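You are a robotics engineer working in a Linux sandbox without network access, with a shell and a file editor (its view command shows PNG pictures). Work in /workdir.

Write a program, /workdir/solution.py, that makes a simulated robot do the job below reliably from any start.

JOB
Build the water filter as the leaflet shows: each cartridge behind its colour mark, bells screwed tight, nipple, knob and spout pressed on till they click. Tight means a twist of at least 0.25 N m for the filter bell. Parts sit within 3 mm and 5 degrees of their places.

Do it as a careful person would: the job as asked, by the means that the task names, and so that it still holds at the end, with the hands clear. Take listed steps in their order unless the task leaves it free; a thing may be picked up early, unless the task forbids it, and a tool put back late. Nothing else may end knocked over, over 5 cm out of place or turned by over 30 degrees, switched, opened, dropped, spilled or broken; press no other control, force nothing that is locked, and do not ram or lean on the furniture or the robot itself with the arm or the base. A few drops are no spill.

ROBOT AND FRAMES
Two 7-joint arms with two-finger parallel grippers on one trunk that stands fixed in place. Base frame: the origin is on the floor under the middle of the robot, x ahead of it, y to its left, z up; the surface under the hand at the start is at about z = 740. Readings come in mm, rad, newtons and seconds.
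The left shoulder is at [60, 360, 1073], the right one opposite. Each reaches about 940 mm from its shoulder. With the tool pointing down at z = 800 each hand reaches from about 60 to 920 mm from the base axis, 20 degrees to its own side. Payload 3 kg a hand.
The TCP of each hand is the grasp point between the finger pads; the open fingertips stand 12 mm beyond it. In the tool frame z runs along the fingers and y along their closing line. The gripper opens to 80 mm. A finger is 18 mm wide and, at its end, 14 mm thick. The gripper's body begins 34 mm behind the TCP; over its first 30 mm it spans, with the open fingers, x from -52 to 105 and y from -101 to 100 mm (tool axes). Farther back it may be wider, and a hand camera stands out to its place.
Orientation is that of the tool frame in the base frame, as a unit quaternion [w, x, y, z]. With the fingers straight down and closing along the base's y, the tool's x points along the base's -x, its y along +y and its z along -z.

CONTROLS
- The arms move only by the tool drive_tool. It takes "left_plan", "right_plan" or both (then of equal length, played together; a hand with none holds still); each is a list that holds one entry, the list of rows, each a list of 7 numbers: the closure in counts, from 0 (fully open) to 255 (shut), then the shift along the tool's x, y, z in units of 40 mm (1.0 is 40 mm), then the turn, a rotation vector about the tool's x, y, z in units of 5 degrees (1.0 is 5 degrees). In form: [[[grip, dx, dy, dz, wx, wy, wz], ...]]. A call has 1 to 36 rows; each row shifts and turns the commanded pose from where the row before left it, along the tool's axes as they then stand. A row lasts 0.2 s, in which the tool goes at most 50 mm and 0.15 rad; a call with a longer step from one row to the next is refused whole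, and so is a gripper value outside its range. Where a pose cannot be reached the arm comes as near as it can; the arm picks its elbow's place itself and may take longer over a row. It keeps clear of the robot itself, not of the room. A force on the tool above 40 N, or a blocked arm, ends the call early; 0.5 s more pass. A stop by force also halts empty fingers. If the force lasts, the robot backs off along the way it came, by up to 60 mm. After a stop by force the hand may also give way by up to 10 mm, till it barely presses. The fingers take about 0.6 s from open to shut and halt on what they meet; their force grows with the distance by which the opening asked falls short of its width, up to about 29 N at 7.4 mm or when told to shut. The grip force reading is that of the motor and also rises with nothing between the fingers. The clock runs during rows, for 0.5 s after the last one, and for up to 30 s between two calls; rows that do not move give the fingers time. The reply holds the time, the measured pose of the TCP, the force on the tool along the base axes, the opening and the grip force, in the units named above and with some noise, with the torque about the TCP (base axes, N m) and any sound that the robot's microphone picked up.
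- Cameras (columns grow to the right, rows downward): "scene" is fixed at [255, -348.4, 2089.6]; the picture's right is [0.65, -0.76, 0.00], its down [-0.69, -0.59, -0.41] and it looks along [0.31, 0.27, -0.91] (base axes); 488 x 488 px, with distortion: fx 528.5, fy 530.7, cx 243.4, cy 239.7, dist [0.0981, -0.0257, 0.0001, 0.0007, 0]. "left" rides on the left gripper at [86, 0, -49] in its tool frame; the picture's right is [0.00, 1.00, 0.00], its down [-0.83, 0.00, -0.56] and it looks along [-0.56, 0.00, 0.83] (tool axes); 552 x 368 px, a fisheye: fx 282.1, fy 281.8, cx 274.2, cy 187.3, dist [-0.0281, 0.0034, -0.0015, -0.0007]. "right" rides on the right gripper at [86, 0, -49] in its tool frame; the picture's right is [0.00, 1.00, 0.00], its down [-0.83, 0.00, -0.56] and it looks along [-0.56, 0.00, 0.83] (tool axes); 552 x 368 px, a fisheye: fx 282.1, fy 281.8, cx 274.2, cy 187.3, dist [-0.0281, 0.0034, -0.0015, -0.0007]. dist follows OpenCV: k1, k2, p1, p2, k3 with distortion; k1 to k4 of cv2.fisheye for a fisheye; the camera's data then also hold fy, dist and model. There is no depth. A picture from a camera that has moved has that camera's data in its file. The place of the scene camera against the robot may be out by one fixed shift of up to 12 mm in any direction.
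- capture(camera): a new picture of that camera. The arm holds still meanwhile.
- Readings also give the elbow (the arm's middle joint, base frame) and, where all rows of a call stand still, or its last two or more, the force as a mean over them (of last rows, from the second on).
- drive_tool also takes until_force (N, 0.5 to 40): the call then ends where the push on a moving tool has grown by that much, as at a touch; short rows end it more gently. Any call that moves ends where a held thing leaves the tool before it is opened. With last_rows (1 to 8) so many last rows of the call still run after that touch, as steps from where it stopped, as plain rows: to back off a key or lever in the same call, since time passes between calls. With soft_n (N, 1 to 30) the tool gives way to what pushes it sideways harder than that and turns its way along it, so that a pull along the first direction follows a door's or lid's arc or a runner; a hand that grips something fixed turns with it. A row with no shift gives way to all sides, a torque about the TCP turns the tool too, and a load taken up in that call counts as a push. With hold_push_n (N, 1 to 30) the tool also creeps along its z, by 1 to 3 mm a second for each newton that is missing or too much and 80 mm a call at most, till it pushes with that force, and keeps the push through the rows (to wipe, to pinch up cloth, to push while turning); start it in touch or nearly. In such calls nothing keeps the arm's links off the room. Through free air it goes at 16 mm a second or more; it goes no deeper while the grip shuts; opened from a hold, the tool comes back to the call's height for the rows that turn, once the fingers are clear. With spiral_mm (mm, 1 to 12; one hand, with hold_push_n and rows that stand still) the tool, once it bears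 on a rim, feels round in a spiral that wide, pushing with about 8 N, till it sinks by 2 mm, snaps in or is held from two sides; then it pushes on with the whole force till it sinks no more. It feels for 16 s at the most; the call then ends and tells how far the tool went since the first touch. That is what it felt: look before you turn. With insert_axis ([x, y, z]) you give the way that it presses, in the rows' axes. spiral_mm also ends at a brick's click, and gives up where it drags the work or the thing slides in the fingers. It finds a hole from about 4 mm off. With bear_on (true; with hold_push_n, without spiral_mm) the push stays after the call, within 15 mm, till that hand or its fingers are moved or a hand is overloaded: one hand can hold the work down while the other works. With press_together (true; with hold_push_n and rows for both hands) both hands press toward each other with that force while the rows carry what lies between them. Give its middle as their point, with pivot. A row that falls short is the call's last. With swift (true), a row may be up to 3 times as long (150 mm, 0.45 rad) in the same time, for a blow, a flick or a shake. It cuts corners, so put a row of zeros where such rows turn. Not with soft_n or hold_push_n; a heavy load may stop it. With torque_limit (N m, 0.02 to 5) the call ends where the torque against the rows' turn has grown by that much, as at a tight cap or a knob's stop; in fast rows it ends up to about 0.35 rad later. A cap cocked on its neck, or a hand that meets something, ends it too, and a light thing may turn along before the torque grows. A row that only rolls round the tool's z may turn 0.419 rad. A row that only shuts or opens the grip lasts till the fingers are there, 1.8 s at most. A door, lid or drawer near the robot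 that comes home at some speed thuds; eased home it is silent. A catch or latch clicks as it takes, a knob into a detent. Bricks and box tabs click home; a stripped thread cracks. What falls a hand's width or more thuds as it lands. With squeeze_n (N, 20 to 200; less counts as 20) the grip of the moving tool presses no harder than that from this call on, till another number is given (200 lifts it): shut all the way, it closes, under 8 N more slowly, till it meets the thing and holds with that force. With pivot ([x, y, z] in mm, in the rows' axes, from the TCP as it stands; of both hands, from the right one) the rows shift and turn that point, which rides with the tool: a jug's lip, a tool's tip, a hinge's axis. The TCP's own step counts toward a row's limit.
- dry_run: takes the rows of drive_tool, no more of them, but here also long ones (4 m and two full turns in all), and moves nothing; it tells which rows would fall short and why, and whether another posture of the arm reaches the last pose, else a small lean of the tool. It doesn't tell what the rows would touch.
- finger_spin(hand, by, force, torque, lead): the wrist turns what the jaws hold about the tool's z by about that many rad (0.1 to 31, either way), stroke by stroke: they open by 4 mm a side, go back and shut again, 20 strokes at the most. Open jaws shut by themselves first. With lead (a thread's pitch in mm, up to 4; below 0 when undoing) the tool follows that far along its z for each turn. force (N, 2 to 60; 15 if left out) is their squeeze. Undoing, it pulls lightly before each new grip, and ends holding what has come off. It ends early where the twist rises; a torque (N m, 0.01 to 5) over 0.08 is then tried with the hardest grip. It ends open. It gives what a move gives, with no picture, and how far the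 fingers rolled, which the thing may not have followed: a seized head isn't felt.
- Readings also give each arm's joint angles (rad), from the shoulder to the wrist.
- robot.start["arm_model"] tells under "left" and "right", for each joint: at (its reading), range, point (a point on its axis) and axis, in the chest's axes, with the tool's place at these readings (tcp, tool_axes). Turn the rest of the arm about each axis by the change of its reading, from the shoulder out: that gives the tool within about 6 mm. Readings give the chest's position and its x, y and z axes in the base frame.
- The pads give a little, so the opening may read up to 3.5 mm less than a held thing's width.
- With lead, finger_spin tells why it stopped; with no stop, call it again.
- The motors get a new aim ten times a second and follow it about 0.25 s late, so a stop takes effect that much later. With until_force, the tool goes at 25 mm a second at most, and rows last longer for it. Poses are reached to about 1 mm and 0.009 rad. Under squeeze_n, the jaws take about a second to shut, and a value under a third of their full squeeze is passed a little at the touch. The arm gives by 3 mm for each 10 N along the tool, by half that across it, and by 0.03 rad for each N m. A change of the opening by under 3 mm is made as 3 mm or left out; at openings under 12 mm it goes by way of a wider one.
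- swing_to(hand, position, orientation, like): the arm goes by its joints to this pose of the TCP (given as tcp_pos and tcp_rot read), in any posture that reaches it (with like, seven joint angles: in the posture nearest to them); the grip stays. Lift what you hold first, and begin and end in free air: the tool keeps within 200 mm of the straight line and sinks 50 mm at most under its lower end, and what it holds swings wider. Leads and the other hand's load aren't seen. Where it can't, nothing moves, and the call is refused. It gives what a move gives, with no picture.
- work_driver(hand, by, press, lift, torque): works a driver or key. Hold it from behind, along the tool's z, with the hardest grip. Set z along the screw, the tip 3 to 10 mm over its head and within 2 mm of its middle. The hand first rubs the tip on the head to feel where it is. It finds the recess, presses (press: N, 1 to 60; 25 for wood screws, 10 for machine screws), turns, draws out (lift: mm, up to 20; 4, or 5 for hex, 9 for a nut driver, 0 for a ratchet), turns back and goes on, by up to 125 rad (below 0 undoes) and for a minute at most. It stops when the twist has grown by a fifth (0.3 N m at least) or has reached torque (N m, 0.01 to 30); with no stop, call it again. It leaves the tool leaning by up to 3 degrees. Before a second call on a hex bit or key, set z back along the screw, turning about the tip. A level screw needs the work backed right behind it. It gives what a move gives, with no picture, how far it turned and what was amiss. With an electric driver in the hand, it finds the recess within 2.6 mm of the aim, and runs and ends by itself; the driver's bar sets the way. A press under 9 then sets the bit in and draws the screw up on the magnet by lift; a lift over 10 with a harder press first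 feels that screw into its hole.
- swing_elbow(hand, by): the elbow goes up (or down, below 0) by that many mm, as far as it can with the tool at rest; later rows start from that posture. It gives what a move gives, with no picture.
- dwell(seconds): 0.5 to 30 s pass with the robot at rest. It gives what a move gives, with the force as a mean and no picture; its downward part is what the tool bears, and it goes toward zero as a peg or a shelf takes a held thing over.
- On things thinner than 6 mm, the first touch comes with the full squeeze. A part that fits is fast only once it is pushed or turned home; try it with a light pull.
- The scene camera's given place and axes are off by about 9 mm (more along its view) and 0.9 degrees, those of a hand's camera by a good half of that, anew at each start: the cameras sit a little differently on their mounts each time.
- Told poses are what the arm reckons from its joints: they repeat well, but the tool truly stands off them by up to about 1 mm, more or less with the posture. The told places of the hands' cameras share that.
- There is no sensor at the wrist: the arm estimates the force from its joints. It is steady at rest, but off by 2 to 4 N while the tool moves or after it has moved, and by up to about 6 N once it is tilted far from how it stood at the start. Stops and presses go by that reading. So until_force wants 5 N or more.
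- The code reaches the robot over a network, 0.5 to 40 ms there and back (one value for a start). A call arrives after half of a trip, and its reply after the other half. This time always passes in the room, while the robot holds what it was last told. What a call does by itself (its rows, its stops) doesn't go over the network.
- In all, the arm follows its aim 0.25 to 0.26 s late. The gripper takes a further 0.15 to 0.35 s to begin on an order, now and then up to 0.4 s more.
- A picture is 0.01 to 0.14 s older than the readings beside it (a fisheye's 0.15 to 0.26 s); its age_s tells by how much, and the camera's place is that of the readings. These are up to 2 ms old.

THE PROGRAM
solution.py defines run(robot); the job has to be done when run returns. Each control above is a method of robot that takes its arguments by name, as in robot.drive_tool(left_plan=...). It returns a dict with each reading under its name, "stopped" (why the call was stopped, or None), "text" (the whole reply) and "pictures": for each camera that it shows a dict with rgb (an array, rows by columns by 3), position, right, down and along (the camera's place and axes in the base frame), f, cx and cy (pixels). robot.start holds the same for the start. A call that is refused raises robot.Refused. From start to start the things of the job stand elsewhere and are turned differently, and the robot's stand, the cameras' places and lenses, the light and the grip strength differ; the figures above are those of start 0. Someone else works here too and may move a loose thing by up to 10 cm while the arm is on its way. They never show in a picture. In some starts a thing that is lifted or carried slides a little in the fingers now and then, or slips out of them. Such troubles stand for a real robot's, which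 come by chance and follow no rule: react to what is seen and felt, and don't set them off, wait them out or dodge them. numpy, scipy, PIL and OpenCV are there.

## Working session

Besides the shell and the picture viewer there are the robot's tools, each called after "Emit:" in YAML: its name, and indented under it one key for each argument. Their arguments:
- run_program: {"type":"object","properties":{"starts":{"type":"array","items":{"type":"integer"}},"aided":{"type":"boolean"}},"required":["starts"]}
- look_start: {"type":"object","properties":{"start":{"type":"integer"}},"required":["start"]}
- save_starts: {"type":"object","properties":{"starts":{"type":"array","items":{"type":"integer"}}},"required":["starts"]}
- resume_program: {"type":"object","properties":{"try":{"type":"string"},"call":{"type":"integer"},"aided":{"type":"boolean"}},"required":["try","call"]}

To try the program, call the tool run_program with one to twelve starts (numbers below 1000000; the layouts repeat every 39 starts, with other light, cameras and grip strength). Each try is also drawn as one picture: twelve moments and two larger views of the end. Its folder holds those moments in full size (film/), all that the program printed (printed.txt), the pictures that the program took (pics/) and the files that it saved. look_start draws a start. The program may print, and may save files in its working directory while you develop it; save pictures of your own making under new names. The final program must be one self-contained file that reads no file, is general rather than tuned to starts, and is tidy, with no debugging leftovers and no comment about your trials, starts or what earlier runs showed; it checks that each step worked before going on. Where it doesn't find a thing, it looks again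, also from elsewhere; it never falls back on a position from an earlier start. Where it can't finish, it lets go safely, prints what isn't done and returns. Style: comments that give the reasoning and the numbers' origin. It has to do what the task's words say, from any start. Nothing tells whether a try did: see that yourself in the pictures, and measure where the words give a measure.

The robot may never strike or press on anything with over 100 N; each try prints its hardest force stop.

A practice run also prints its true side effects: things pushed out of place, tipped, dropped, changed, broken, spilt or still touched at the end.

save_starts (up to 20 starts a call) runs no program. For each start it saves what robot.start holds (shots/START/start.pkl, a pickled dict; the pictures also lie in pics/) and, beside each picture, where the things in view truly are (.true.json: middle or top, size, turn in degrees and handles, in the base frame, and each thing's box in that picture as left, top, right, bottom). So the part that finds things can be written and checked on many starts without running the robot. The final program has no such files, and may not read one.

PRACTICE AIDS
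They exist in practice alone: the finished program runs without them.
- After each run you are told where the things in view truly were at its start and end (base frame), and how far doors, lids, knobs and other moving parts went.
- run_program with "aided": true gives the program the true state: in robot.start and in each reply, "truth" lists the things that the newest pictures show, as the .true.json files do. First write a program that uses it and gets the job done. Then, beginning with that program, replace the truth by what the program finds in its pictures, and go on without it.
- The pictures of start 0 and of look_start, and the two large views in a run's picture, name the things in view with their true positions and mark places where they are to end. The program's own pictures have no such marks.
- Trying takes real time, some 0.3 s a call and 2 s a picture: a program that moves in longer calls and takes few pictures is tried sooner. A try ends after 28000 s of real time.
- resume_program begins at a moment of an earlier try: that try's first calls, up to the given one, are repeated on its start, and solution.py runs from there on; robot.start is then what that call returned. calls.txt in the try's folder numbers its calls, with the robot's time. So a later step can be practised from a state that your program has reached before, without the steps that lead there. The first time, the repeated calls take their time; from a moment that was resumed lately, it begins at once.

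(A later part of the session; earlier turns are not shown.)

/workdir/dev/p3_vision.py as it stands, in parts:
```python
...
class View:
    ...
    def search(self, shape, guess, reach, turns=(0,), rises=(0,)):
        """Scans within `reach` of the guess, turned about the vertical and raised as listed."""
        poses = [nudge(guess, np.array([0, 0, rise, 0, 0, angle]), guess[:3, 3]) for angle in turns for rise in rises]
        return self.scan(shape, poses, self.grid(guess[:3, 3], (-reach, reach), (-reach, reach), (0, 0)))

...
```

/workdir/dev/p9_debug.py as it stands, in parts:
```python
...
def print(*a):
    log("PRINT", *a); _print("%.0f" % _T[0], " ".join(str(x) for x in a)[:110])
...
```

```bash
cd /workdir/dev && cat p6_job.py
```

```text
# ---------------------------------------------------------------- the job

CLEAR = TABLE + 185     # hands and loads cross at this height, 25 mm over a mounted bell
ATTEMPTS = 5


class Job:
    def __init__(self, robot):
        self.robot = robot
        self.left, self.right = Hand(robot, "left"), Hand(robot, "right")
        self.kit = {self.left: [RING, *CARTRIDGES.values(), NIPPLE], self.right: [BELL, KNOB, SPOUT]}
        self.base = None        # the base's pose, as last seen
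        self.assembly = BASE    # the base's shape with what has been built onto it
        self.trays = {}         # about where each hand's tray has its middle
        self.marks = []         # the colour in front of each neck
        self.grasp = None       # the tool's pose in the frame of the held part
        self.source = None      # where the held part was taken from

    def steps(self):
        """The leaflet's steps as (name, hand, action). Each hand serves its farthest neck
        first, so that it never reaches over what it has already put on."""
        left, right = self.left, self.right
        yield "finding the base with the right hand", right, lambda: self.calibrate(right)
        yield "finding the base with the left hand", left, lambda: self.calibrate(left)
        for i in (2, 1, 0):
            yield f"seal ring {i + 1}", left, lambda i=i: self.drop_ring(NECKS[i])
            yield f"seating seal ring {i + 1}", left, lambda i=i: self.seat_ring(NECKS[i])
        for i in (2, 1, 0):
            yield f"cartridge {i + 1}", left, lambda i=i: self.set_on(left, CARTRIDGES[self.marks[i]], NECKS[i], DECK)
        for i in (0, 1, 2):
            yield f"setting on bell {i + 1}", right, lambda i=i: self.set_on(right, BELL, NECKS[i], THREAD)
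            yield f"screwing bell {i + 1} tight", None, lambda i=i: self.screw(NECKS[i])
        yield "nipple", left, lambda: self.press_on(left, NIPPLE, INLET)
        yield "knob", right, lambda: self.press_on(right, KNOB, VALVE)
        yield "spout", right, lambda: self.press_on(right, SPOUT, OUTLET)

    # ------------------------------------------------------------ seeing

    def take_turn(self, hand):
        (self.right if hand is self.left else self.left).park()

    def find_base(self, hand):
        """Searches the table in front of the robot, from one viewpoint after another."""
        for x, y in ((560, 150), (480, 0), (620, 40)):
            hand.travel(frame((x, y * hand.outward, 1060), aiming(0, 0)), 1040)
            hits = hand.look().search(self.assembly, upright(700, 0, TABLE, -90), 250, range(-30, 31, 2))
            if hits and hits[0].score > 0.35:
                self.base = hits[0].pose
                return
        raise Trouble("the base is not in view")

    def track_base(self, views):
        """Refits the base. It stands loose, and each arm sees it a millimetre or two apart."""
        for reach, turns in ((5, (-2, -1, 0, 1, 2)), (130, range(-30, 31, 2))):
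            for hit in views[-1].search(self.assembly, self.base, reach, turns)[:1]:
                seen = fit(views if reach == 5 else views[-1:], self.assembly, hit.pose, (3, 3, 0.3, 0, 0, 1))
                if seen.score > 0.4:
                    self.base = at_height(seen.pose, TABLE)
                    return
        raise Trouble("the base is not where it was")

    def calibrate(self, hand):
        """The camera sits some millimetres off its told place. Pictures of the base from several
        heights, headings and leans give both that offset and the base's pose."""
        self.take_turn(hand)
        self.find_base(hand)
        centre = self.base[:3, 3]
        heading = hand.heading_to(centre)
        views, matches = [], []
        for back, z, yaw, tilt in ((110, 1020, heading / 2, 0), (70, 930, heading + 65, 0), (70, 930, heading - 65, 0),
                                   (80, 890, 0, 0), (60, 860, heading / 2, 22)):
            hand.move(at_height(frame(centre + turn([0, 0, heading]) @ (-back, 0, 0), aiming(yaw, tilt)), z))
            views.append(hand.look())
            for hit in views[-1].search(BASE, self.base, 22, (-2, 0, 2), (-10, -5, 0, 5, 10))[:1]:
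                seen = fit(views[-1:], BASE, hit.pose, (5, 5, 5, 1, 1, 2))
                if seen.score > 0.45:
                    matches.append(views[-1].match(BASE, seen.pose, 1.5))
        base, mount = self.base, hand.mount
        for span in (30, 3, 2, 1.5):
            matches = matches if span > 2 else [view.match(BASE, base, span) for view in views]
            base, mount = solve(matches, base, self.base, (30, 30, 0, 0, 0, 10), (0, 0, 0), span, mount)
        if min(view.score(BASE, base) for view in views) < 0.45:
            raise Trouble("the pictures of the base disagree")
        self.base, hand.mount = base, mount
        self.trays[hand] = apply(base, (-320 * hand.outward, 10, 0))
        self.read_marks(views[-1])

    def read_marks(self, view):
        """Of the three marks the orange one has the least blue; of the others, black is the darker."""
        tones = view.tones[view.pixels(apply(self.base, MARKS))]
        orange = np.argmin((tones[:, 2] + 0.05) / (tones[:, 0] + 0.05))
        black = min((i for i in range(3) if i != orange), key=lambda i: tones[i].sum())
        self.marks = ["orange" if i == orange else "black" if i == black else "white" for i in range(3)]

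    def loose(self, view, hand, part):
        """Where parts of this kind stand about the hand's tray, the surest first."""
        guess = part.resting(*self.trays[hand][:2], yaw_of(self.base))
        height = part.shape.posts(np.eye(4))[:, 2].max()
        poses = []
        for hit in view.search(part.shape, guess, 230, part.turns):
            x, y, _ = apply(inverse(self.base), hit.pose[:3, 3])
            on_base = abs(x) < 145 and abs(y) < 75
            end_on = gap(hit.pose[:3, 3], view.eye) < 0.6 * height      # too few edges to tell by
            if hit.score > 0.45 and not on_base and not end_on:
                poses.append(hit.pose)
        return poses[:part.count]

    def find(self, hand, part):
        """Surveys the tray. Returns the picture, the part's pose and the posts to stay clear of."""
        for back, aside in ((110, 0), (180, 80), (150, -80), (40, 0)):
            hand.travel(at_height(frame(self.trays[hand] + (-back, aside, 0), aiming(0, 0)), 1060), CLEAR + 15)
            view = hand.look()
            found = [(p, pose) for p in self.kit[hand] for pose in self.loose(view, hand, p)]
            for wanted in (pose for p, pose in found if p is part):
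                posts = [p.shape.posts(pose) for p, pose in found if gap(pose[:3, 3], wanted[:3, 3]) > 30]
                return view, wanted, np.vstack([self.assembly.posts(self.base), *posts])
        raise Trouble(f"no {part.name} is in view")

    def sight(self, hand, part, pose, reach, earlier=()):
        """Looks at a standing part from close by. Returns the pictures so far and its pose."""
        views = [*earlier, hand.look()]
        shape = replace(part.shape, spots=[])   # colours are unsure in the hand's shadow
        is_round = len(part.turns) == 1
        for hit in views[-1].search(shape, pose, reach, (0,) if is_round else (-4, -2, 0, 2, 4))[:1]:
            seen = fit(views, shape, hit.pose, (5, 5, 0.5, 0, 0, 0) if is_round else (5, 5, 0.5, 2, 2, 5))
            if seen.score > 0.25:
                return views, seen.pose
        raise Trouble(f"the {part.name} is no longer where it was")

    def sight_held(self, hand, part, view):
        """Measures how the part sits in the fingers: it can slide between the pads and swing
        about their closing line, but hardly move otherwise."""
        shape = replace(part.shape, spots=[])
        expected = hand.pose @ inverse(self.grasp)
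        pads, closing = apply(hand.pose, (0, 0, 2.9)), hand.pose[:3, 1]
        swings = [nudge(expected, np.r_[0, 0, 0, angle * closing], pads) for angle in np.arange(-9, 9.1, 1.5)]
        slides = view.grid(pads, (-3, 3), (0, 0), (-20, 12)) @ np.c_[np.cross(closing, (0, 0, 1)), closing, (0, 0, 1)].T
        hit = view.scan(shape, swings, slides)[0]
        slack = (1, 0.5, 4, 1.5, 4, 0) if len(part.turns) == 1 else (1, 1, 4, 3, 4, 5)
        seen = fit([view], shape, hit.pose, slack, (0, 0, part.hold + 10), expected)
        if seen.score < 0.25:
            raise Trouble(f"the {part.name} is not seen in the fingers")
        self.grasp = inverse(seen.pose) @ hand.pose
        view.in_front = [(shape, seen.pose)]

    def inspect(self, hand, part, at, foot, lean=5):
        """Backs off upward and looks at a part that has been let go, with its foot expected at
        that height. Returns how far it is off in height, or raises if it is not there."""
        hand.move(raised(hand.aim, 25), step=15)
        hand.move(at_height(hand.aim, max(CLEAR + 15, hand.aim[2, 3] + 50)))
        view = hand.look()
        shape = replace(part.shape, spots=[])
        view.in_front = [(shape, self.place_of(part, at, foot))]
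        self.track_base([view])
        view.in_front = [(self.assembly, self.base)]
        place = self.place_of(part, at, foot)
        hit = view.scan(shape, [place], view.grid(place[:3, 3], (-1, 1), (-1, 1), (-8, 14)))[0]
        seen = fit([view], shape, hit.pose, (0.5, 0.5, 8, 2, 2, 0 if len(part.turns) == 1 else 5), expected=place)
        if seen.score < 0.3 or gap(seen.pose[:3, 3], place[:3, 3]) > 3 or lean_of(seen.pose) > lean:
            raise Trouble(f"the {part.name} does not sit in its place")
        return seen.pose[2, 3] - place[2, 3]

    # ------------------------------------------------------------ handling

    def place_of(self, part, at, foot):
        """A part's pose on the base. The spout's arc, along its own x, points to the front."""
        return self.base @ upright(*at, foot, -90)

    def best_heading(self, pose, grasp, opening, heading, posts):
        """Turns a round part's pose so that the hand comes as near to `heading` as it can with
        10 mm of room all round, or else with the most room."""
        def turned(angle):
            return upright(*pose[:3, 3], heading + angle)
        return turned(max(range(-60, 61, 5), key=lambda angle: min(
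            headroom(turned(angle) @ grasp, opening, posts), 10) - 0.03 * abs(angle)))

    def pick(self, hand, part, at):
        """Takes the part, with the hand already leaning as it will have to at the part's place."""
        hand.grip(part.opening)
        view, pose, posts = self.find(hand, part)
        heights = np.array([TABLE + part.seat, CLEAR]) + part.hold + 15
        tilt = max(part.tilt, *(hand.tilt_to_reach(p, heights) for p in (pose[:3, 3], apply(self.base, (*at, 0)))))
        if part is RING:
            # A ring is pinched by its wall, between the rails, on the side away from the tray's rim.
            rails = view.search(RAILS, pose, 2, range(-20, 21))[0].pose
            pose = upright(*pose[:3, 3], yaw_of(rails) + 90)
            grasp = grasp_at(part.hold, tilt, aside=np.copysign(26.7, self.trays[hand][1] - pose[1, 3]))
        elif part is SPOUT:
            # The arc passes under the camera, 20 degrees to one side so that the foot stays in view.
            grasp = grasp_at(part.hold, tilt, heading=200)
        else:
            grasp = grasp_at(part.hold, tilt)
            pose = self.best_heading(pose, grasp, part.opening, hand.heading_to(pose[:3, 3]), posts)
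        hand.travel(raised(pose @ grasp, 80), CLEAR + 15)
        views, pose = self.sight(hand, part, pose, 14)
        hand.move(raised(pose @ grasp, 65))
        hand.lower(frame(hand.shortfall()) @ pose @ grasp)
        if hand.pose[2, 3] > (pose @ grasp)[2, 3] + 2:
            raise Trouble(f"the hand met something on its way to the {part.name}")
        # Someone may have moved it meanwhile, so look once more before the fingers shut.
        _, last = self.sight(hand, part, pose, 3, views)
        if gap(last[:3, 3], pose[:3, 3]) > 3:
            raise Trouble(f"the {part.name} is not between the fingers")
        hand.grip(0, squeeze=20 if part is RING else 200)
        if not hand.holds(part):
            raise Trouble(f"the fingers missed the {part.name}")
        self.grasp, self.source = grasp, pose
        hand.move(raised(hand.aim, 25), step=10)    # gently, out of its holder

    def bring(self, hand, part, at):
        """Fetches the part unless it is in hand, and lines it up 8 mm over its place. Part and
        place show in one picture, so what is left of the camera's error cancels."""
        self.take_turn(hand)
        if not hand.holds(part):
            self.pick(hand, part, at)
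        place = self.place_of(part, at, 0)
        if part is not SPOUT:
            place = self.best_heading(raised(place, part.seat), self.grasp, part.opening,
                                      hand.heading_to(place[:3, 3]), self.posts_beside(at))
        place = inverse(self.base) @ at_height(place, TABLE)
        views = []
        for foot in (CLEAR - TABLE, part.entry + 12):
            goal = self.base @ raised(place, foot) @ self.grasp
            if views:
                hand.move(raised(goal, 70), goal) if goal[2, 3] + 75 < hand.aim[2, 3] else hand.move(goal)
            else:
                hand.travel(goal, goal[2, 3])
            if not hand.holds(part):
                raise Trouble(f"the {part.name} slipped out")
            views.append(hand.look())
            self.sight_held(hand, part, views[-1])
            self.track_base(views)
        hand.move(frame(hand.shortfall()) @ self.base @ raised(place, part.entry + 6) @ self.grasp)

    def posts_beside(self, at):
        posts = self.assembly.posts(self.base)
        return posts[np.linalg.norm(posts[:, :2] - apply(self.base, (*at, 0))[:2], axis=1) > 5]

    def foot(self, hand):
        """Height of the held part's foot above the table."""
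        return (hand.pose @ inverse(self.grasp))[2, 3] - TABLE

    def built(self, part, at):
        self.assembly = replace(self.assembly, drums=self.assembly.drums + part.shape.solid(2, (*at, part.seat)).drums)

    def drop_ring(self, at):
        """The finger inside the ring cannot pass the neck's rim, so the ring is let go level,
        with the fingertips just over the rim, and drops round the neck."""
        hand = self.left
        self.bring(hand, RING, at)
        hand.lower(raised(hand.aim, RING.entry + 4 - self.foot(hand)), force=6, step=2)
        hand.grip(13)   # any wider and the inner finger would meet the spigot
        self.excess = self.inspect(hand, RING, at, RING.seat, lean=20)

    def seat_ring(self, at):
        """A ring that has wedged askew is pushed down by both fingertips, astride the neck."""
        hand = self.left
        if self.excess > 2.5:
            hand.grip(51)
            spot = apply(self.base, (*at, 0))
            tilt = hand.tilt_to_reach(spot, (TABLE + DECK + 15, CLEAR + 15))
            goal = upright(*spot[:2], TABLE + DECK, hand.heading_to(spot)) @ grasp_at(2, tilt)
            hand.move(raised(goal, 60), raised(goal, 24))
            hand.lower(frame(hand.shortfall()) @ goal, force=10, step=2)
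            self.excess = self.inspect(hand, RING, at, RING.seat, lean=20)
            if self.excess > 2.5:
                raise Trouble("the ring still hangs on the neck")
        self.built(RING, at)

    def set_on(self, hand, part, at, foot):
        """Lowers a cartridge or a bell till it stands, with its foot at that height."""
        self.bring(hand, part, at)
        hand.lower(raised(hand.aim, foot - 5 - self.foot(hand)), force=6, step=3)
        if self.foot(hand) > foot + 4:
            raise Trouble(f"the {part.name} stopped on the rim")
        hand.grip(part.opening)
        if self.inspect(hand, part, at, foot) > 3:
            raise Trouble(f"the {part.name} stands too high")
        self.built(part, at)

    def screw(self, at):
        """Screws a bell down with the hand that is nearer, since it has to stand upright."""
        spot = apply(self.base, (*at, 0))
        hand = min(self.kit, key=lambda h: gap(h.shoulder, spot))
        self.take_turn(hand)
        hand.grip(BELL.opening)
        grasp = grasp_at(BELL.hold + 1, 0, heading=hand.heading_to(spot) - yaw_of(self.base))
        hand.travel(self.base @ upright(*at, THREAD + 55) @ grasp, CLEAR + 25)
        self.track_base([hand.look()])
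        hand.move(self.base @ upright(*at, THREAD + 35) @ grasp)
        if hand.lower(self.base @ upright(*at, THREAD) @ grasp):
            raise Trouble("the hand met something on its way to the bell")
        # The thread has a pitch of 3.5 mm and takes about two turns. 0.4 N m leaves a good margin
        # over the 0.25 asked for, and does not yet swing the loose base round.
        reply = hand.note(self.robot.finger_spin(hand=hand.side, by=22, force=20, torque=0.4, lead=3.5))
        hand.aim = hand.pose
        hand.move(raised(hand.aim, 50), frame(raised(hand.aim, 50)[:3, 3], aiming(45, 0)))
        hand.move(self.base @ upright(*at, THREAD + 50) @ grasp)
        if "rose to the torque" not in reply["text"]:
            raise Trouble("the bell is not tight yet")
        self.assembly, whole = replace(self.assembly, drums=self.assembly.drums[:-len(BELL.shape.drums)]), self.assembly
        try:
            if self.inspect(hand, BELL, at, BELL.seat) > 3:
                raise Trouble("the bell jammed before it was down")
        finally:
            self.assembly = whole

    def press_on(self, hand, part, at):
        """Pushes a part home till it clicks."""
        self.bring(hand, part, at)
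        hand.clicked, idle = False, hand.push
        hand.lower(raised(hand.aim, part.seat - 8 - self.foot(hand)), force=12, step=1.5)
        if not hand.clicked and self.foot(hand) > part.entry - 4:
            raise Trouble(f"the {part.name} stopped on the rim")
        # The arm gives about 1 mm for 2 N, so 1.5 mm steps stay short of the robot's 40 N stop.
        for _ in range(30):
            if hand.clicked or hand.push - idle > 34:
                break
            hand.drive(hand.rows_to(raised(hand.aim, -1.5), 5) + hand.still(3))
        hand.drive(hand.rows_to(at_height(hand.aim, hand.pose[2, 3] + 0.5), 5) + hand.still(1))
        if not hand.clicked:
            raise Trouble(f"the {part.name} did not click")
        hand.grip(part.opening)
        self.inspect(hand, part, at, part.seat)
        self.built(part, at)

    # ------------------------------------------------------------ running

    def back_off(self):
        for hand in self.kit:
            if hand.aim[2, 3] < CLEAR + 15:
                hand.drive(hand.rows_to(raised(hand.aim, 30), 10) + hand.still(1))

    def attempt(self, name, action):
        for _ in range(ATTEMPTS):
            try:
                action()
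                return True
            except Trouble as trouble:
                print(f"{name}: {trouble}")
                self.back_off()
        return False


def run(robot):
    job = Job(robot)
    steps = list(job.steps())
    for i, (name, hand, action) in enumerate(steps):
        if not job.attempt(name, action):
            print("Not done:", ", ".join(step[0] for step in steps[i:]))
            break
    else:
        print("The filter is built.")
    for hand in job.kit:
        hand.park()
```

```bash
cd /workdir/dev && cat p9_debug.py build.py show.py lg.sh
```

```text
# ================================================================ DEBUG (development only)
import pickle, time, traceback
np.set_printoptions(suppress=True, precision=2, linewidth=220)
_LOG = open("log.txt", "w"); _T = [0.0]; _N = [0]; _FITS = []; _VIEWS = {}; _JOB = []
def log(*a):
    _LOG.write("%6.1f " % _T[0] + " ".join(str(x) for x in a) + "\n"); _LOG.flush()
_print = print
def print(*a):
    log("PRINT", *a); _print("%.0f" % _T[0], " ".join(str(x) for x in a)[:110])
_note = Hand.note
def note(self, r):
    _note(self, r); _T[0] = r["time_s"]; h = self.side
    extra = [l[:230] for l in r["text"].split("\n") if l and not l.startswith(("left", "right", "chest", "time", "stops so"))]
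    aim = getattr(self, "aim", self.pose)
    log("  #%d" % _N[0], h[0], self.pose[:3, 3], "hd%.0f tl%.0f" % (np.degrees(np.arctan2(-self.pose[0, 1], self.pose[1, 1])), 180 - lean_of(self.pose)),
        "e", self.pose[:3, 3] - aim[:3, 3], rotvec_of(self.pose @ inverse(aim)), "F", r.get(h + "_mean force", r[h + "_wrist_force"]), "o", self.opening, "g", r[h + "_grasp_force"], extra or "")
    return r
Hand.note = note
class Spy:
    def __init__(s, robot): s.r = robot; s.start = robot.start; s.Refused = robot.Refused; s.last = None
    def __getattr__(s, n):
        def f(**k):
            _N[0] += 1; s.last = getattr(s.r, n)(**k); return s.last
        return f
_look = Hand.look
def look(self):
    v = _look(self); r = self.robot.last; v.n = _N[0]; v.truth = r.get("truth") or []
    pic = dict(r["pictures"][self.side]); pic["rgb"] = cv2.imencode(".jpg", pic["rgb"], [1, 98])[1]
    _VIEWS[v.n] = dict(pic=pic, tool=v.tool, opening=v.opening, mount=self.mount, side=self.side, truth=v.truth, t=_T[0]); return v
Hand.look = look
_NAMES = {BASE.drums[0]: "base", CARTRIDGES["white"].shape.drums[0]: "cartridge", **{p.shape.drums[0]: p.name.split()[-1] for p in (RING, BELL, KNOB, NIPPLE, SPOUT)}}
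_fit = fit
def fit(views, shape, pose, slack, pivot=(0, 0, 0), expected=None):
    s = _fit(views, shape, pose, slack, pivot, expected); v = views[-1]
    name = _NAMES[shape.drums[0]]
    c = apply(s.pose, {"ring": (0, 0, 2), "cartridge": (0, 0, 48), "bell": (0, 0, 60), "knob": (0, 0, 11), "base": (0, 0, 29), "nipple": (0, 0, 24), "spout": (29, 0, 72)}[name])
    T = sorted((t for t in v.truth if name in t["name"]), key=lambda t: np.linalg.norm(c - t["centre"]))
    e = inverse(pose if expected is None else expected) @ s.pose
    log("     fit", name, "v%d" % v.n, "sc %.2f" % s.score, s.pose[:3, 3], "lean", s.pose[:2, 2] * 57.3, "yaw %.1f" % yaw_of(s.pose), "vs exp", e[:3, 3], rotvec_of(e),
        *(("| err", c - T[0]["centre"], "tilt", T[0]["tilt"], "yaw", T[0]["yaw"]) if T else ()))
    _FITS.append(dict(n=v.n, name=name, shape=([tuple(d) for d in shape.drums], shape.lines, shape.tube), pose=s.pose, guess=pose, expected=expected, score=s.score,
                      front=[(([tuple(d) for d in o.drums], o.lines, o.tube), p) for o, p in v.in_front if o is not shape]))
    return s
_attempt = Job.attempt
def attempt(self, name, action):
    if SKIP and name in SKIP: return True
    if STOP and name.startswith(STOP): raise KeyboardInterrupt
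    log("STEP", name, "call", _N[0], "STATE", repr(dict(base=self.base if self.base is None else self.base.round(5).tolist(), mounts=[h.mount.round(5).tolist() for h in self.kit],
        trays=[self.trays[h].round(1).tolist() for h in self.kit if h in self.trays], marks=self.marks, drums=[tuple(d) for d in self.assembly.drums[len(BASE.drums):]], closure=[h.closure for h in self.kit])))
    return _attempt(self, name, action) or GO_ON
Job.attempt = attempt
_init = Job.__init__
def init(self, robot):
    _init(self, robot)
    if STATE:
        self.base = np.array(STATE["base"]); self.marks = STATE["marks"]; self.assembly = replace(BASE, drums=BASE.drums + [Drum(*d) for d in STATE["drums"]])
        for h, m, t, c in zip(self.kit, STATE["mounts"], STATE["trays"], STATE["closure"]): h.mount = np.array(m); self.trays[h] = np.array(t); h.closure = c
Job.__init__ = init
_run = run
def run(robot):
    spy = Spy(robot)
    if STATE: spy.start = robot.dwell(seconds=0.5)
    try: _run(spy)
    except KeyboardInterrupt: pass
    except Exception: log(traceback.format_exc()); _print(traceback.format_exc()[-600:])
    pickle.dump(dict(views=_VIEWS, fits=_FITS), open("debug.pkl", "wb")); _print("end %.0f s, %d calls" % (_T[0], _N[0]))
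"""build.py [debug] [stop=NAME] [from=RUN:STEP] [extra=FILE]"""
import sys,re,glob
D='/workdir/dev/'; a=dict((x.split('=',1)+[1])[:2] for x in sys.argv[1:])
src=''.join(open(f).read() for f in sorted(glob.glob(D+'p[1-6]_*.py')))
if a:
    state=skip=None
    if 'from' in a:
        run,step=a['from'].split(':'); skip=[]
        for l in open(glob.glob(f'/workdir/runs/{run}/log.txt')[0]):
            m=re.match(r'\s*[\d.]+ STEP (.*) call (\d+) STATE (.*)',l)
            if m:
                if m[1].startswith(step): state=m[3]; print('resume at call',m[2]); break
                skip.append(m[1])
    src+=f"\nSTATE = {state}\nSKIP = {skip}\nSTOP = {a.get('stop')!r}\nGO_ON = {'goon' in a}\nATTEMPTS = {a.get('attempts','ATTEMPTS')}\n"
    if 'extra' in a: src+=open(D+a['extra']).read()
    src+=open(D+'p9_debug.py').read()
compile(src,'s','exec'); open('/workdir/solution.py','w').write(src); print(len(src.split('\n')),'lines')
"""show.py RUN [n ...|a-b] : overlays of the fits in these views"""
import sys; sys.path.insert(0,'/workdir/dev')
from tools import *
import glob
def dbg(run): return pickle.load(open(glob.glob(f'/workdir/runs/{run}/debug.pkl')[0],'rb'))
def mk(s): return Shape([Drum(*d) for d in s[0]],[],s[1],s[2])
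def view(D,n,mount=None):
    d=D['views'][n]; pic=dict(d['pic']); pic['rgb']=cv2.imdecode(pic['rgb'],1); v=View(pic,d['tool'],d['opening'],d['mount'] if mount is None else mount); v.raw=pic['rgb']; v.truth=d['truth']; v.n=n; return v
def overlay(D,n,sc,box=None,only=None):
    v=view(D,n); im=(255*(v.raw[:,:,::-1]/255.)**.7).astype(np.uint8); im=cv2.resize(im,None,fx=sc,fy=sc,interpolation=cv2.INTER_CUBIC); c=None
    for f in D['fits']:
        if f['n']!=n: continue
        v.in_front=[(mk(s),p) for s,p in f['front']]; P,_=v.outline(mk(f['shape']),f['pose']); W=apply(f['pose'],P); W=W[v.usable[v.pixels(W)]>0]; uv=(v.project(W)+.5)*sc-.5
        if f['name']!='base' and len(uv): c=(uv.min(0)+uv.max(0))/2
        for u,w in uv: cv2.circle(im,(int(round(u*8)),int(round(w*8))),5,(0,255,0) if f['name']=='base' else (0,0,255),-1,cv2.LINE_AA,3)
    if box: im=cv2.getRectSubPix(im,box,tuple(float(int(x)) for x in (c if c is not None else np.array(im.shape[1::-1])/2)))
    im=np.ascontiguousarray(im[::-1,::-1]); cv2.putText(im,str(n),(5,20),0,.7,(255,0,255),2); return im
if __name__=='__main__':
    o=dict(a.split('=') for a in sys.argv[1:] if '=' in a); ims=[]
    for a in sys.argv[1:]:
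        if '=' in a: continue
        if 'start' in a: D=dbg(a); continue
        lo,hi=(map(int,a.split('-')) if '-' in a else (int(a),int(a)))
        ims+=[overlay(D,n,float(o.get('sc',.9)),eval(o['box']) if 'box' in o else None) for n in D['views'] if lo<=n<=hi]
    grid(ims,int(o.get('cols',3)))
#!/bin/bash
# lg.sh RUN FROM TO(time) [grep]
awk -v a=$2 -v b=$3 '$1+0>=a && $1+0<=b' /workdir/runs/$1/log.txt | sed 's/ STATE .*//; s/  */ /g; s/\[ /[/g; s/ \]/]/g; s/stopped in row \([0-9]*\) ([a-z]* hand): the force on the tool changed.*/TOUCH row \1/' | grep -E "${4:-.}" | cut -c1-${W:-230}
```

```bash
cd /workdir && ls runs | tail -12; W=200 dev/lg.sh 018_start1 0 140 '#|STEP|PRINT' | head -70
```

```text
016_start12
016_start13
016_start22
016_start27
016_start31
016_start7
017_start1
017_start13
018_start1
018_start13
018_start2
018_start22
 0.0 #0 l [634.8 254.3 1039.2] hd-0 tl0 e [0. 0. 0.] [0. 0. 0.] F [0.0, 0.0, 0.0] o 80.1 g 0.2 
 0.0 #0 r [487.9 -247.9 1083.8] hd-0 tl0 e [0. 0. 0.] [0. 0. 0.] F [0.0, 0.0, 0.0] o 80.1 g 0.0 
 0.0 STEP finding the base with the right hand call 0
 1.9 #1 l [479.3 379. 1059.8] hd-0 tl0 e [-0.7 -1. -0.2] [0. 0. 0.] F [0.56, 0.56, -0.68] o 80.1 g 0.0 
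 3.5 #2 r [559.6 -149.8 1059.8] hd0 tl0 e [-0.4 0.2 -0.2] [0. 0. 0.11] F [-1.51, 0.59, -1.26] o 80.1 g 0.1 
 5.3 #4 r [549.3 -78. 1019.5] hd15 tl0 e [-0.48 0.09 -0.5] [-0.01 0.11 -0.14] F [-1.84, 1.54, -1.92] o 80.1 g 0.0 
 8.4 #6 r [583.9 -58.7 929.8] hd95 tl0 e [-0.55 -0.56 -0.2] [0.09 -0.24 0.02] F [-0.96, 1.07, 0.09] o 80.1 g 0.1 
 12.9 #8 r [584.1 -58.2 929.8] hd-35 tl0 e [-0.35 -0.06 -0.2] [0.18 -0.18 0.16] F [-2.32, 1.23, -1.74] o 80.1 g 0.1 
 15.0 #10 r [575.7 -63.8 890.] hd0 tl0 e [-0.08 -0.67 0.] [0.23 0. 0.11] F [0.05, 1.54, -2.01] o 80.1 g 0.0 
 16.9 #12 r [592.9 -53.4 860.2] hd15 tl22 e [-0.21 -0.25 0.2] [-0.21 0.12 -0.14] F [-0.23, 1.65, -2.89] o 80.1 g 0.1 
 16.9 STEP finding the base with the left hand call 13
 20.6 #14 r [479.6 -380.3 1059.6] hd0 tl0 e [-0.4 -0.3 -0.4] [0.11 -0.34 0.11] F [-0.68, 0.56, -2.83] o 80.1 g 0.0 
 22.8 #15 l [559.3 149.1 1060.4] hd-0 tl0 e [-0.7 -0.9 0.4] [0. 0. 0.] F [0.38, -0.51, 1.73] o 80.1 g 0.1 
 24.8 #17 l [549. 34.9 1020.5] hd-17 tl0 e [-0.23 -0.58 0.5] [0. 0. -0.02] F [0.17, -0.09, -0.26] o 80.1 g 0.0 
 27.2 #19 l [582.1 13.3 930.2] hd31 tl0 e [-0.46 -0.06 0.2] [0.08 0.14 -0.12] F [1.23, -0.88, 0.23] o 80.1 g 0.0 
 31.7 #21 l [582.5 13.3 930.6] hd-99 tl0 e [-0.06 -0.06 0.6] [0.07 -0.09 0.05] F [1.38, 0.03, 0.1] o 80.1 g 0.0 
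 35.4 #23 l [574. 18.3 889.9] hd-0 tl0 e [-0.23 -0.59 -0.1] [-0.11 0. -0.11] F [0.5, 0.05, -0.03] o 80.1 g 0.0 
 37.3 #25 l [590.7 7.1 860.3] hd-17 tl22 e [-0.2 -0.74 0.3] [-0.18 -0. 0.22] F [0.45, 0.74, -1.11] o 80.1 g 0.0 
 37.3 STEP seal ring 3 call 26
 39.0 #27 l [590.7 7.1 860.3] hd-17 tl22 e [-0.2 -0.74 0.3] [-0.18 -0. 0.22] F [0.22, 1.11, -1.6] o 19.7 g 0.1 
 41.9 #28 l [578.7 292.1 1060.4] hd-0 tl0 e [-0.63 -0.37 0.4] [-0.23 -0.11 -0.23] F [1.06, 0.25, -0.55] o 19.7 g 0.0 
 44.9 #30 l [588.6 373.1 844.] hd-4 tl12 e [-0.09 -0.41 -0.11] [0.05 -0.06 -0.22] F [1.72, 1.4, 0.42] o 19.7 g 0.0 
 46.1 #32 l [590.9 373.7 829.] hd-4 tl12 e [-0.47 -0.25 0.1] [0.05 -0.06 -0.22] F [1.43, 1.16, -1.06] o 19.7 g 0.1 
 49.8 #33 l [592.2 373.5 764.2] hd-4 tl12 e [0.35 -0.7 0.3] [0.05 -0.06 -0.22] F [0.36, 1.21, -0.21] o 19.7 g 0.0 
 52.2 #35 l [592.2 373.5 764.3] hd-4 tl12 e [0.35 -0.7 0.4] [0.05 -0.06 -0.22] F [0.36, 1.18, -0.24] o 5.3 g 21.0 
 53.8 #36 l [591.7 373.1 789.7] hd-4 tl12 e [-0.15 -1.1 0.8] [0.05 -0.06 -0.22] F [1.32, -0.31, -1.17] o 5.3 g 21.4 
 58.1 #37 l [646.1 -134. 937.6] hd-38 tl12 e [-0.73 -0.39 0.49] [0.02 -0.27 0.17] F [2.82, 0.26, -0.22] o 5.3 g 21.7 
 60.4 #39 l [645.8 -133.8 810.7] hd-38 tl12 e [-0.39 -1. 0.4] [0.14 0.05 0.15] F [1.21, 0.73, -0.69] o 5.3 g 21.7 
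 61.9 #41 l [647.7 -132.6 805.2] hd-38 tl13 e [0.05 -0.89 1.08] [0.06 0.11 -0.08] F [0.76, 1.42, 0.09] o 5.3 g 21.5 
 63.2 #42 l [647.7 -132.7 801.8] hd-38 tl13 e [0.05 -0.99 0.75] [0.06 0.11 -0.08] F [1.32, 1.65, 1.02] o 5.3 g 21.3 
 64.4 #43 l [646.8 -133.9 802.1] hd-38 tl13 e [-0.85 -2.19 1.05] [0.06 0.09 -0.23] F [0.37, -0.02, 0.11] o 12.8 g 0.1 
 65.7 #44 l [647.4 -132.6 827.2] hd-38 tl13 e [-0.25 -0.89 1.15] [0.07 0.11 -0.19] F [1.56, 2.3, -0.89] o 13.3 g 0.1 
 67.2 #45 l [647.3 -132.3 941.3] hd-38 tl13 e [-0.35 -0.59 1.3] [0.07 0.11 -0.19] F [1.16, 0.85, -0.66] o 13.3 g 0.1 
 67.2 STEP seating seal ring 3 call 46
 67.2 STEP seal ring 2 call 46
 68.2 #47 l [647.3 -132.3 941.2] hd-38 tl13 e [-0.35 -0.59 1.2] [0.07 0.11 -0.19] F [1.23, 0.88, -0.81] o 20.2 g 0.2 
 71.2 #48 l [578.7 292.4 1060.8] hd0 tl0 e [-0.63 -0.07 0.8] [-0.11 0.11 0.11] F [0.18, -0.11, 0.05] o 20.2 g 0.1 
 73.9 #50 l [575. 285.3 844.4] hd-8 tl12 e [-0.62 -1.22 0.29] [-0.15 -0.19 -0.1] F [0.2, -0.56, 0.58] o 20.2 g 0.0 
 75.1 #52 l [577.5 285.8 829.4] hd-8 tl12 e [0.2 -1.02 0.22] [-0.14 -0.08 -0.1] F [-0.33, -0.75, 0.33] o 20.2 g 0.0 
 78.9 #53 l [577.5 287.4 765.8] hd-8 tl12 e [0.4 -0.44 1.62] [-0.15 -0.19 -0.1] F [-0.46, 2.27, 1.53] o 20.2 g 0.1 
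 81.7 #55 l [577.5 287.2 765.6] hd-8 tl12 e [0.4 -0.64 1.42] [-0.15 -0.19 -0.1] F [-0.75, 2.22, 1.45] o 5.3 g 21.5 
 83.2 #56 l [577. 287.3 790.4] hd-8 tl12 e [-0.1 -0.54 1.22] [-0.15 -0.19 -0.1] F [1.14, 0.74, -1.42] o 5.3 g 21.4 
 86.8 #57 l [653.7 -46.4 939.1] hd-42 tl12 e [0.01 -0.55 1.99] [-0.25 0.17 0.3] F [1.45, 0.29, -0.82] o 5.3 g 21.6 
 89.1 #59 l [654.7 -45.9 812.2] hd-42 tl13 e [0.23 -0.61 1.45] [0.21 0.08 0.23] F [1.66, -0.07, 0.49] o 5.3 g 21.4 
 90.6 #61 l [653.8 -44.6 807.3] hd-42 tl14 e [-0.2 0.02 1.82] [-0.16 0.07 0.27] F [1.79, -1.03, 0.6] o 5.3 g 21.2 
 91.9 #62 l [654.1 -44.8 803.5] hd-42 tl14 e [0.1 -0.18 1.76] [-0.16 0.05 0.12] F [1.93, -0.24, 1.19] o 5.3 g 21.4 
 93.4 #63 l [653.2 -45.6 803.8] hd-42 tl14 e [-0.8 -0.98 2.06] [-0.16 0.05 0.12] F [-0.22, -1.41, 1.2] o 12.9 g 0.0 
 94.7 #64 l [653.6 -44.9 827.8] hd-42 tl14 e [-0.4 -0.28 1.06] [-0.16 0.05 0.12] F [1.47, 0.25, -0.14] o 13.3 g 0.0 
 96.2 #65 l [654.3 -44.6 941.3] hd-42 tl14 e [0.3 0.02 1.3] [-0.16 0.05 0.12] F [0.54, -0.2, -1.27] o 13.3 g 0.0 
 96.2 STEP seating seal ring 2 call 66
 96.2 STEP seal ring 1 call 66
 97.5 #67 l [654.3 -44.6 941.2] hd-42 tl14 e [0.3 0.02 1.2] [-0.16 0.05 0.12] F [0.67, -0.15, -1.73] o 20.2 g 0.1 
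 100.2 #68 l [579.1 292.7 1061.] hd-0 tl0 e [-0.23 0.23 1.] [-0.11 -0.23 0.] F [1.24, 1.72, -0.03] o 20.2 g 0.0 
 102.9 #70 l [569. 251.3 844.7] hd-7 tl12 e [-0.5 -0.82 0.59] [-0.15 0.05 0.11] F [1.19, 2.09, 0.38] o 20.2 g 0.0 
 104.1 #72 l [579.7 249.3 830.3] hd-7 tl12 e [-0.66 -0.21 1.35] [-0.15 0.05 0.11] F [1.12, 0.54, 0.1] o 20.2 g 0.1 
 107.8 #73 l [581.3 248.2 763.9] hd-7 tl12 e [0.28 -1.53 -0.05] [-0.15 0.05 0.11] F [1.04, -0.34, 0.3] o 20.2 g 0.0 
 110.5 #75 l [581.4 248.2 764.] hd-7 tl12 e [0.38 -1.53 0.05] [-0.15 0.05 0.11] F [1.05, -0.25, -0.07] o 5.4 g 21.2 
 112.0 #76 l [580.9 249. 789.3] hd-7 tl12 e [-0.12 -0.73 0.35] [-0.15 0.05 0.11] F [0.5, -0.24, -1.7] o 5.4 g 21.2 
 115.0 #77 l [692.4 83.4 937.2] hd-26 tl12 e [0.42 -0.42 0.09] [-0.32 0.07 0.23] F [1.88, 1.2, 0.5] o 5.4 g 21.6 
 117.9 #79 l [689.3 82.4 810.9] hd-26 tl16 e [-0.46 -0.89 0.05] [-0.3 -0.06 0.19] F [1.65, 0.76, -0.48] o 3.6 g 19.4 
 119.4 #81 l [692.6 82.5 810.3] hd-26 tl16 e [0.4 -1.1 0.17] [0.15 0.24 -0.16] F [0.31, -0.02, 0.15] o 3.6 g 19.9 
 120.8 #82 l [692.7 82.3 808.] hd-26 tl16 e [0.5 -1.3 0.03] [0.15 0.24 -0.16] F [0.48, -0.29, 0.89] o 3.6 g 19.8 
 121.9 #83 l [692.9 82.8 808.1] hd-26 tl16 e [0.7 -0.8 0.13] [0.15 0.24 -0.16] F [0.8, 0.23, 0.97] o 13.3 g 0.1 
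 123.2 #84 l [692.8 82.4 833.1] hd-26 tl16 e [0.6 -1.2 0.13] [0.15 0.24 -0.16] F [1.34, 1.5, -0.64] o 13.4 g 0.1 
 124.7 #85 l [692.5 82.3 940.3] hd-26 tl17 e [0.3 -1.3 0.3] [-0.01 0.04 -0.17] F [0.68, 1.59, -0.88] o 13.4 g 0.0 
 124.7 STEP seating seal ring 1 call 86
 126.0 #87 l [692.6 82.3 940.3] hd-26 tl17 e [0.4 -1.3 0.3] [-0.01 0.04 -0.17] F [0.69, 1.75, -1.02] o 51.5 g 0.1 
 127.9 #88 l [680.9 58.6 812.2] hd-26 tl0 e [0.2 -0.82 0.2] [-0.16 -0.2 0.07] F [1.04, -0.65, -0.14] o 51.5 g 0.0 
 131.4 #89 l [681.6 59.3 790.2] hd-26 tl0 e [1.1 -0.94 2.2] [-0.16 -0.2 0.07] F [-1.4, 0.65, 4.72] o 51.3 g 0.1 
 132.8 #90 l [681.6 59.8 814.] hd-26 tl0 e [1.1 -0.44 1.] [-0.16 -0.2 0.07] F [0.5, -0.73, -1.52] o 51.5 g 0.0 
```

```bash
cd /workdir && for r in 018_start13 018_start22 018_start2; do echo == $r; W=200 dev/lg.sh $r 0 600 '#' | awk '{print}' | python3 -c "
import sys,re
import numpy as np
last={}
for l in sys.stdin:
    m=re.search(r'#(\d+) (\w) \[(.*?)\] (hd\S+) (tl\S+) e \[(.*?)\] \[(.*?)\]',l)
    e=np.array(m[6].split(),float); h=m[2]
    if h in last and np.linalg.norm(e-last[h][0])>1.6: print(last[h][1].strip()[:150]); print(l.strip()[:200]); print()
    last[h]=(e,l)
" | head -40; done
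```

```text
== 018_start13
99.0 #68 l [784.8 17.6 812.9] hd-25 tl3 e [-0.47 -0.64 0.45] [-0.04 -0.04 0.05] F [-1.34, 0.6, 0.7] o 51.3 g 0.0
102.5 #69 l [784.6 18.6 791.6] hd-25 tl3 e [-1.15 -0.28 3.15] [-0.04 -0.04 0.05] F [-2.92, 1.05, 5.62] o 51.3 g 0.3

102.5 #69 l [784.6 18.6 791.6] hd-25 tl3 e [-1.15 -0.28 3.15] [-0.04 -0.04 0.05] F [-2.92, 1.05, 5.62] o 51.3 g 0.3
103.8 #70 l [785. 18.5 814.4] hd-25 tl3 e [-0.75 -0.38 0.95] [-0.04 -0.04 0.05] F [0.27, -1.37, -0.15] o 51.3 g 0.1

128.5 #88 l [791.9 128.3 803.8] hd-20 tl12 e [0.21 -0.72 1.16] [-0.05 -0.07 0.02] F [-0.98, 1.05, 0.5] o 5.1 g 20.7
129.6 #89 l [792.3 129.9 804.1] hd-19 tl12 e [0.61 0.88 1.46] [0.05 -0.09 0.14] F [-0.76, 3.38, 0.84] o 12.7 g 0.0

129.6 #89 l [792.3 129.9 804.1] hd-19 tl12 e [0.61 0.88 1.46] [0.05 -0.09 0.14] F [-0.76, 3.38, 0.84] o 12.7 g 0.0
130.9 #90 l [791. 128. 828.6] hd-20 tl12 e [-0.69 -1.02 0.96] [-0.05 -0.07 0.02] F [0.27, 1.91, 1.54] o 13.2 g 0.1

135.8 #94 l [783.7 102.5 813.3] hd-20 tl0 e [-0.39 -0.86 1.3] [-0.02 -0.11 -0.07] F [0.26, 1.21, -0.06] o 51.3 g 0.2
139.3 #95 l [784.2 103.3 791.4] hd-20 tl0 e [-0.28 -0.92 3.4] [-0.04 -0.23 -0.07] F [-0.56, 0.09, 3.27] o 51.3 g 0.1

164.1 #113 l [786.4 -68.3 889.4] hd-31 tl16 e [-0.16 -0.71 1.41] [-0.32 -0. -0.21] F [-1.01, -0.35, -1.11] o 34.6 g 38.5
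167.4 #114 l [786.4 -68.4 858.] hd-31 tl16 e [-0.16 -0.81 6.42] [-0.27 -0.25 -0.19] F [0.5, 0.7, 1.0] o 34.6 g 38.9 ["TOUCH row 14

167.4 #114 l [786.4 -68.4 858.] hd-31 tl16 e [-0.16 -0.81 6.42] [-0.27 -0.25 -0.19] F [0.5, 0.7, 1.0] o 34.6 g 38.9 ["TOUCH row 14
168.5 #115 l [786.4 -68.4 857.9] hd-31 tl16 e [-0.16 -0.81 -0.1] [-0.27 -0.25 -0.19] F [0.29, 0.72, 0.83] o 55.6 g 0.0

171.9 #119 l [786. -68.1 939.9] hd-31 tl16 e [-0.56 -0.51 -0.1] [-0.27 -0.25 -0.19] F [-0.28, 0.59, -0.27] o 55.6 g 0.0
174.8 #120 l [656.3 338.5 1057.4] hd-0 tl1 e [-0.14 1.06 -2.6] [-0.46 -0.34 -0.34] F [-0.35, -0.12, 1.6] o 55.6 g 0.0

174.8 #120 l [656.3 338.5 1057.4] hd-0 tl1 e [-0.14 1.06 -2.6] [-0.46 -0.34 -0.34] F [-0.35, -0.12, 1.6] o 55.6 g 0.0
177.8 #122 l [850. 261.9 904.5] hd-27 tl5 e [1.17 -0.55 -1.24] [-0.26 -0.24 -0.27] F [0.77, 0.79, -0.27] o 55.6 g 0.0

185.8 #128 l [851.6 260.9 849.5] hd-27 tl5 e [0.8 -1.51 -1.24] [-0.23 -0.13 -0.27] F [-0.38, 0.3, 0.34] o 35.4 g 38.3
189.0 #129 l [783.3 17.2 1006.2] hd-26 tl5 e [-1.35 -0.22 -0.54] [-0.23 -0.36 -0.49] F [-1.12, 0.55, 1.49] o 35.4 g 39.4

192.4 #133 l [785.4 16.9 883.6] hd-26 tl6 e [-0.93 -0.57 0.22] [-0.31 -0.21 -0.39] F [-0.43, 0.63, -0.01] o 35.4 g 39.3
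195.4 #134 l [785.4 17.1 854.3] hd-26 tl6 e [-0.93 -0.37 6.14] [-0.28 -0.1 -0.39] F [-0.8, 1.5, 1.7] o 35.4 g 39.0 ["TOUCH row 12

195.4 #134 l [785.4 17.1 854.3] hd-26 tl6 e [-0.93 -0.37 6.14] [-0.28 -0.1 -0.39] F [-0.8, 1.5, 1.7] o 35.4 g 39.0 ["TOUCH row 12
196.5 #135 l [785.4 17.1 854.2] hd-26 tl6 e [-0.93 -0.37 -0.1] [-0.28 -0.1 -0.39] F [-0.72, 1.41, 1.79] o 55.4 g 0.1

200.0 #139 l [784.7 17.2 940.1] hd-26 tl6 e [-1.63 -0.27 0.1] [-0.28 -0.1 -0.39] F [0.74, 0.86, 1.11] o 55.4 g 0.1
202.7 #140 l [656.1 338.9 1057.5] hd-0 tl0 e [-0.34 1.46 -2.5] [-0.34 -0.23 -0.34] F [0.95, 1.11, 1.34] o 55.4 g 0.0

202.7 #140 l [656.1 338.9 1057.5] hd-0 tl0 e [-0.34 1.46 -2.5] [-0.34 -0.23 -0.34] F [0.95, 1.11, 1.34] o 55.4 g 0.0
== 018_start22
== 018_start2
98.8 #68 l [691.4 20.5 812.4] hd-28 tl0 e [-1.75 -1.27 0.4] [-0.17 -0.19 -0.02] F [0.95, 0.68, -1.08] o 51.3 g 0.0
101.6 #69 l [692.6 20. 798.1] hd-28 tl0 e [-2.31 -3.03 10.1] [-0.31 0.19 -0.13] F [1.4, 0.3, 1.8] o 51.3 g 0.0 ["TOUCH row 11

101.6 #69 l [692.6 20. 798.1] hd-28 tl0 e [-2.31 -3.03 10.1] [-0.31 0.19 -0.13] F [1.4, 0.3, 1.8] o 51.3 g 0.0 ["TOUCH row 11
102.9 #70 l [692. 20.5 823.] hd-28 tl0 e [-2.91 -2.53 -0.1] [-0.33 0.08 -0.13] F [0.75, 2.14, 0.29] o 51.3 g 0.1

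126.2 #87 l [699.9 131.5 804.8] hd-22 tl13 e [-2.62 -3.2 -0.44] [-0.25 0.12 0.16] F [0.37, 1.12, -1.57] o 5.5 g 18.2
127.5 #88 l [699.5 131.9 834.7] hd-22 tl13 e [-0.4 0.4 -0.1] [0. 0. 0.] F [0.8, 0.8, -0.1] o 5.5 g 18.2

134.2 #94 l [700.7 130.5 802.9] hd-22 tl13 e [-0.11 -0.14 -0.08] [0.29 -0.24 -0.41] F [-0.43, 2.19, -0.81] o 5.5 g 17.2
135.3 #95 l [701.1 132.3 803.3] hd-22 tl13 e [0.29 1.66 0.32] [0.28 -0.24 -0.3] F [0.98, 2.99, 0.41] o 12.1 g 0.0

153.7 #108 l [791.4 418.7 851.] hd14 tl0 e [0.96 -0.92 0.92] [0.13 -0.1 -0.35] F [0.25, 1.89, -1.7] o 35.6 g 33.1
157.8 #109 l [694.9 -65.5 1005.9] hd-34 tl0 e [-1.71 -1.07 -0.1] [0.08 -0.14 -0.28] F [-0.24, 0.91, -0.09] o 35.6 g 32.5

161.1 #113 l [696.5 -65.7 886.3] hd-34 tl1 e [-1.37 -0.34 -0.23] [0.37 -0.18 -0.21] F [0.92, 0.39, -0.7] o 35.6 g 33.0
164.2 #114 l [696.4 -65.9 857.] hd-34 tl1 e [-1.47 -0.54 5.25] [0.37 -0.18 -0.21] F [1.2, -0.2, -0.1] o 35.6 g 33.1 ["TOUCH row 13

164.2 #114 l [696.4 -65.9 857.] hd-34 tl1 e [-1.47 -0.54 5.25] [0.37 -0.18 -0.21] F [1.2, -0.2, -0.1] o 35.6 g 33.1 ["TOUCH row 13
165.4 #115 l [696.4 -65.9 857.] hd-34 tl1 e [-1.47 -0.54 0.] [0.37 -0.18 -0.21] F [1.1, 0.05, -0.05] o 55.7 g 0.0

183.2 #128 l [761.5 245.1 850.9] hd-34 tl1 e [-0.8 -0.8 1.12] [0.19 -0.54 -0.11] F [1.41, 2.09, -2.52] o 35.4 g 33.1
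186.5 #129 l [690.5 20.2 1006.5] hd-28 tl0 e [-2.44 -1.43 0.5] [0.14 -0.39 0.] F [-0.46, 1.06, -1.6] o 35.4 g 32.9

189.7 #133 l [694.3 20.8 887.] hd-28 tl1 e [-1.53 -0.41 0.69] [0.3 -0.65 -0.35] F [-0.05, -0.65, -1.82] o 35.4 g 33.0
192.8 #134 l [694.2 20.4 856.4] hd-28 tl1 e [-1.63 -0.81 5.78] [0.3 -0.65 -0.35] F [0.9, 1.1, -0.3] o 35.4 g 33.1 ["TOUCH row 12

192.8 #134 l [694.2 20.4 856.4] hd-28 tl1 e [-1.63 -0.81 5.78] [0.3 -0.65 -0.35] F [0.9, 1.1, -0.3] o 35.4 g 33.1 ["TOUCH row 12
193.9 #135 l [694.2 20.3 856.4] hd-28 tl1 e [-1.63 -0.91 0.] [0.3 -0.65 -0.35] F [1.03, 1.02, -0.2] o 55.4 g 0.0

200.1 #140 l [559.6 341.6 1059.8] hd-0 tl1 e [-2.26 -0.11 -0.2] [0.23 -0.46 -0.34] F [1.58, 0.03, -0.79] o 55.4 g 0.1
203.1 #142 l [773. 331.4 906.8] hd-2 tl1 e [-0.41 -0.54 1.8] [0.22 -0.46 -0.15] F [0.2, 1.46, -1.64] o 55.4 g 0.1

211.5 #148 l [776.8 331.6 851.6] hd-2 tl1 e [-0.78 -1.04 1.69] [0.22 -0.46 -0.15] F [1.22, 0.5, -0.92] o 35.2 g 33.0
214.6 #149 l [687.6 106.3 1006.7] hd-27 tl0 e [-3.53 -1.19 0.7] [-0.11 -0.45 -0.27] F [1.11, 0.75, -0.91] o 35.2 g 32.5

214.6 #149 l [687.6 106.3 1006.7] hd-27 tl0 e [-3.53 -1.19 0.7] [-0.11 -0.45 -0.27] F [1.11, 0.75, -0.91] o 35.2 g 32.5
216.6 #151 l [691.2 105.8 893.3] hd-27 tl0 e [-1.88 -1.02 0.62] [-0.02 -0.25 -0.2] F [0.11, 1.34, -0.21] o 35.2 g 33.3

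217.9 #153 l [693.1 106.2 887.2] hd-27 tl0 e [-2.45 -1.34 0.72] [-0.16 -0.45 -0.22] F [0.5, 1.3, -0.64] o 35.2 g 33.2Exception ignored on flushing sys.stdout:
BrokenPipeError: [Errno 32] Broken pipe
Exception ignored on flushing sys.stdout:
BrokenPipeError: [Errno 32] Broken pipe
```

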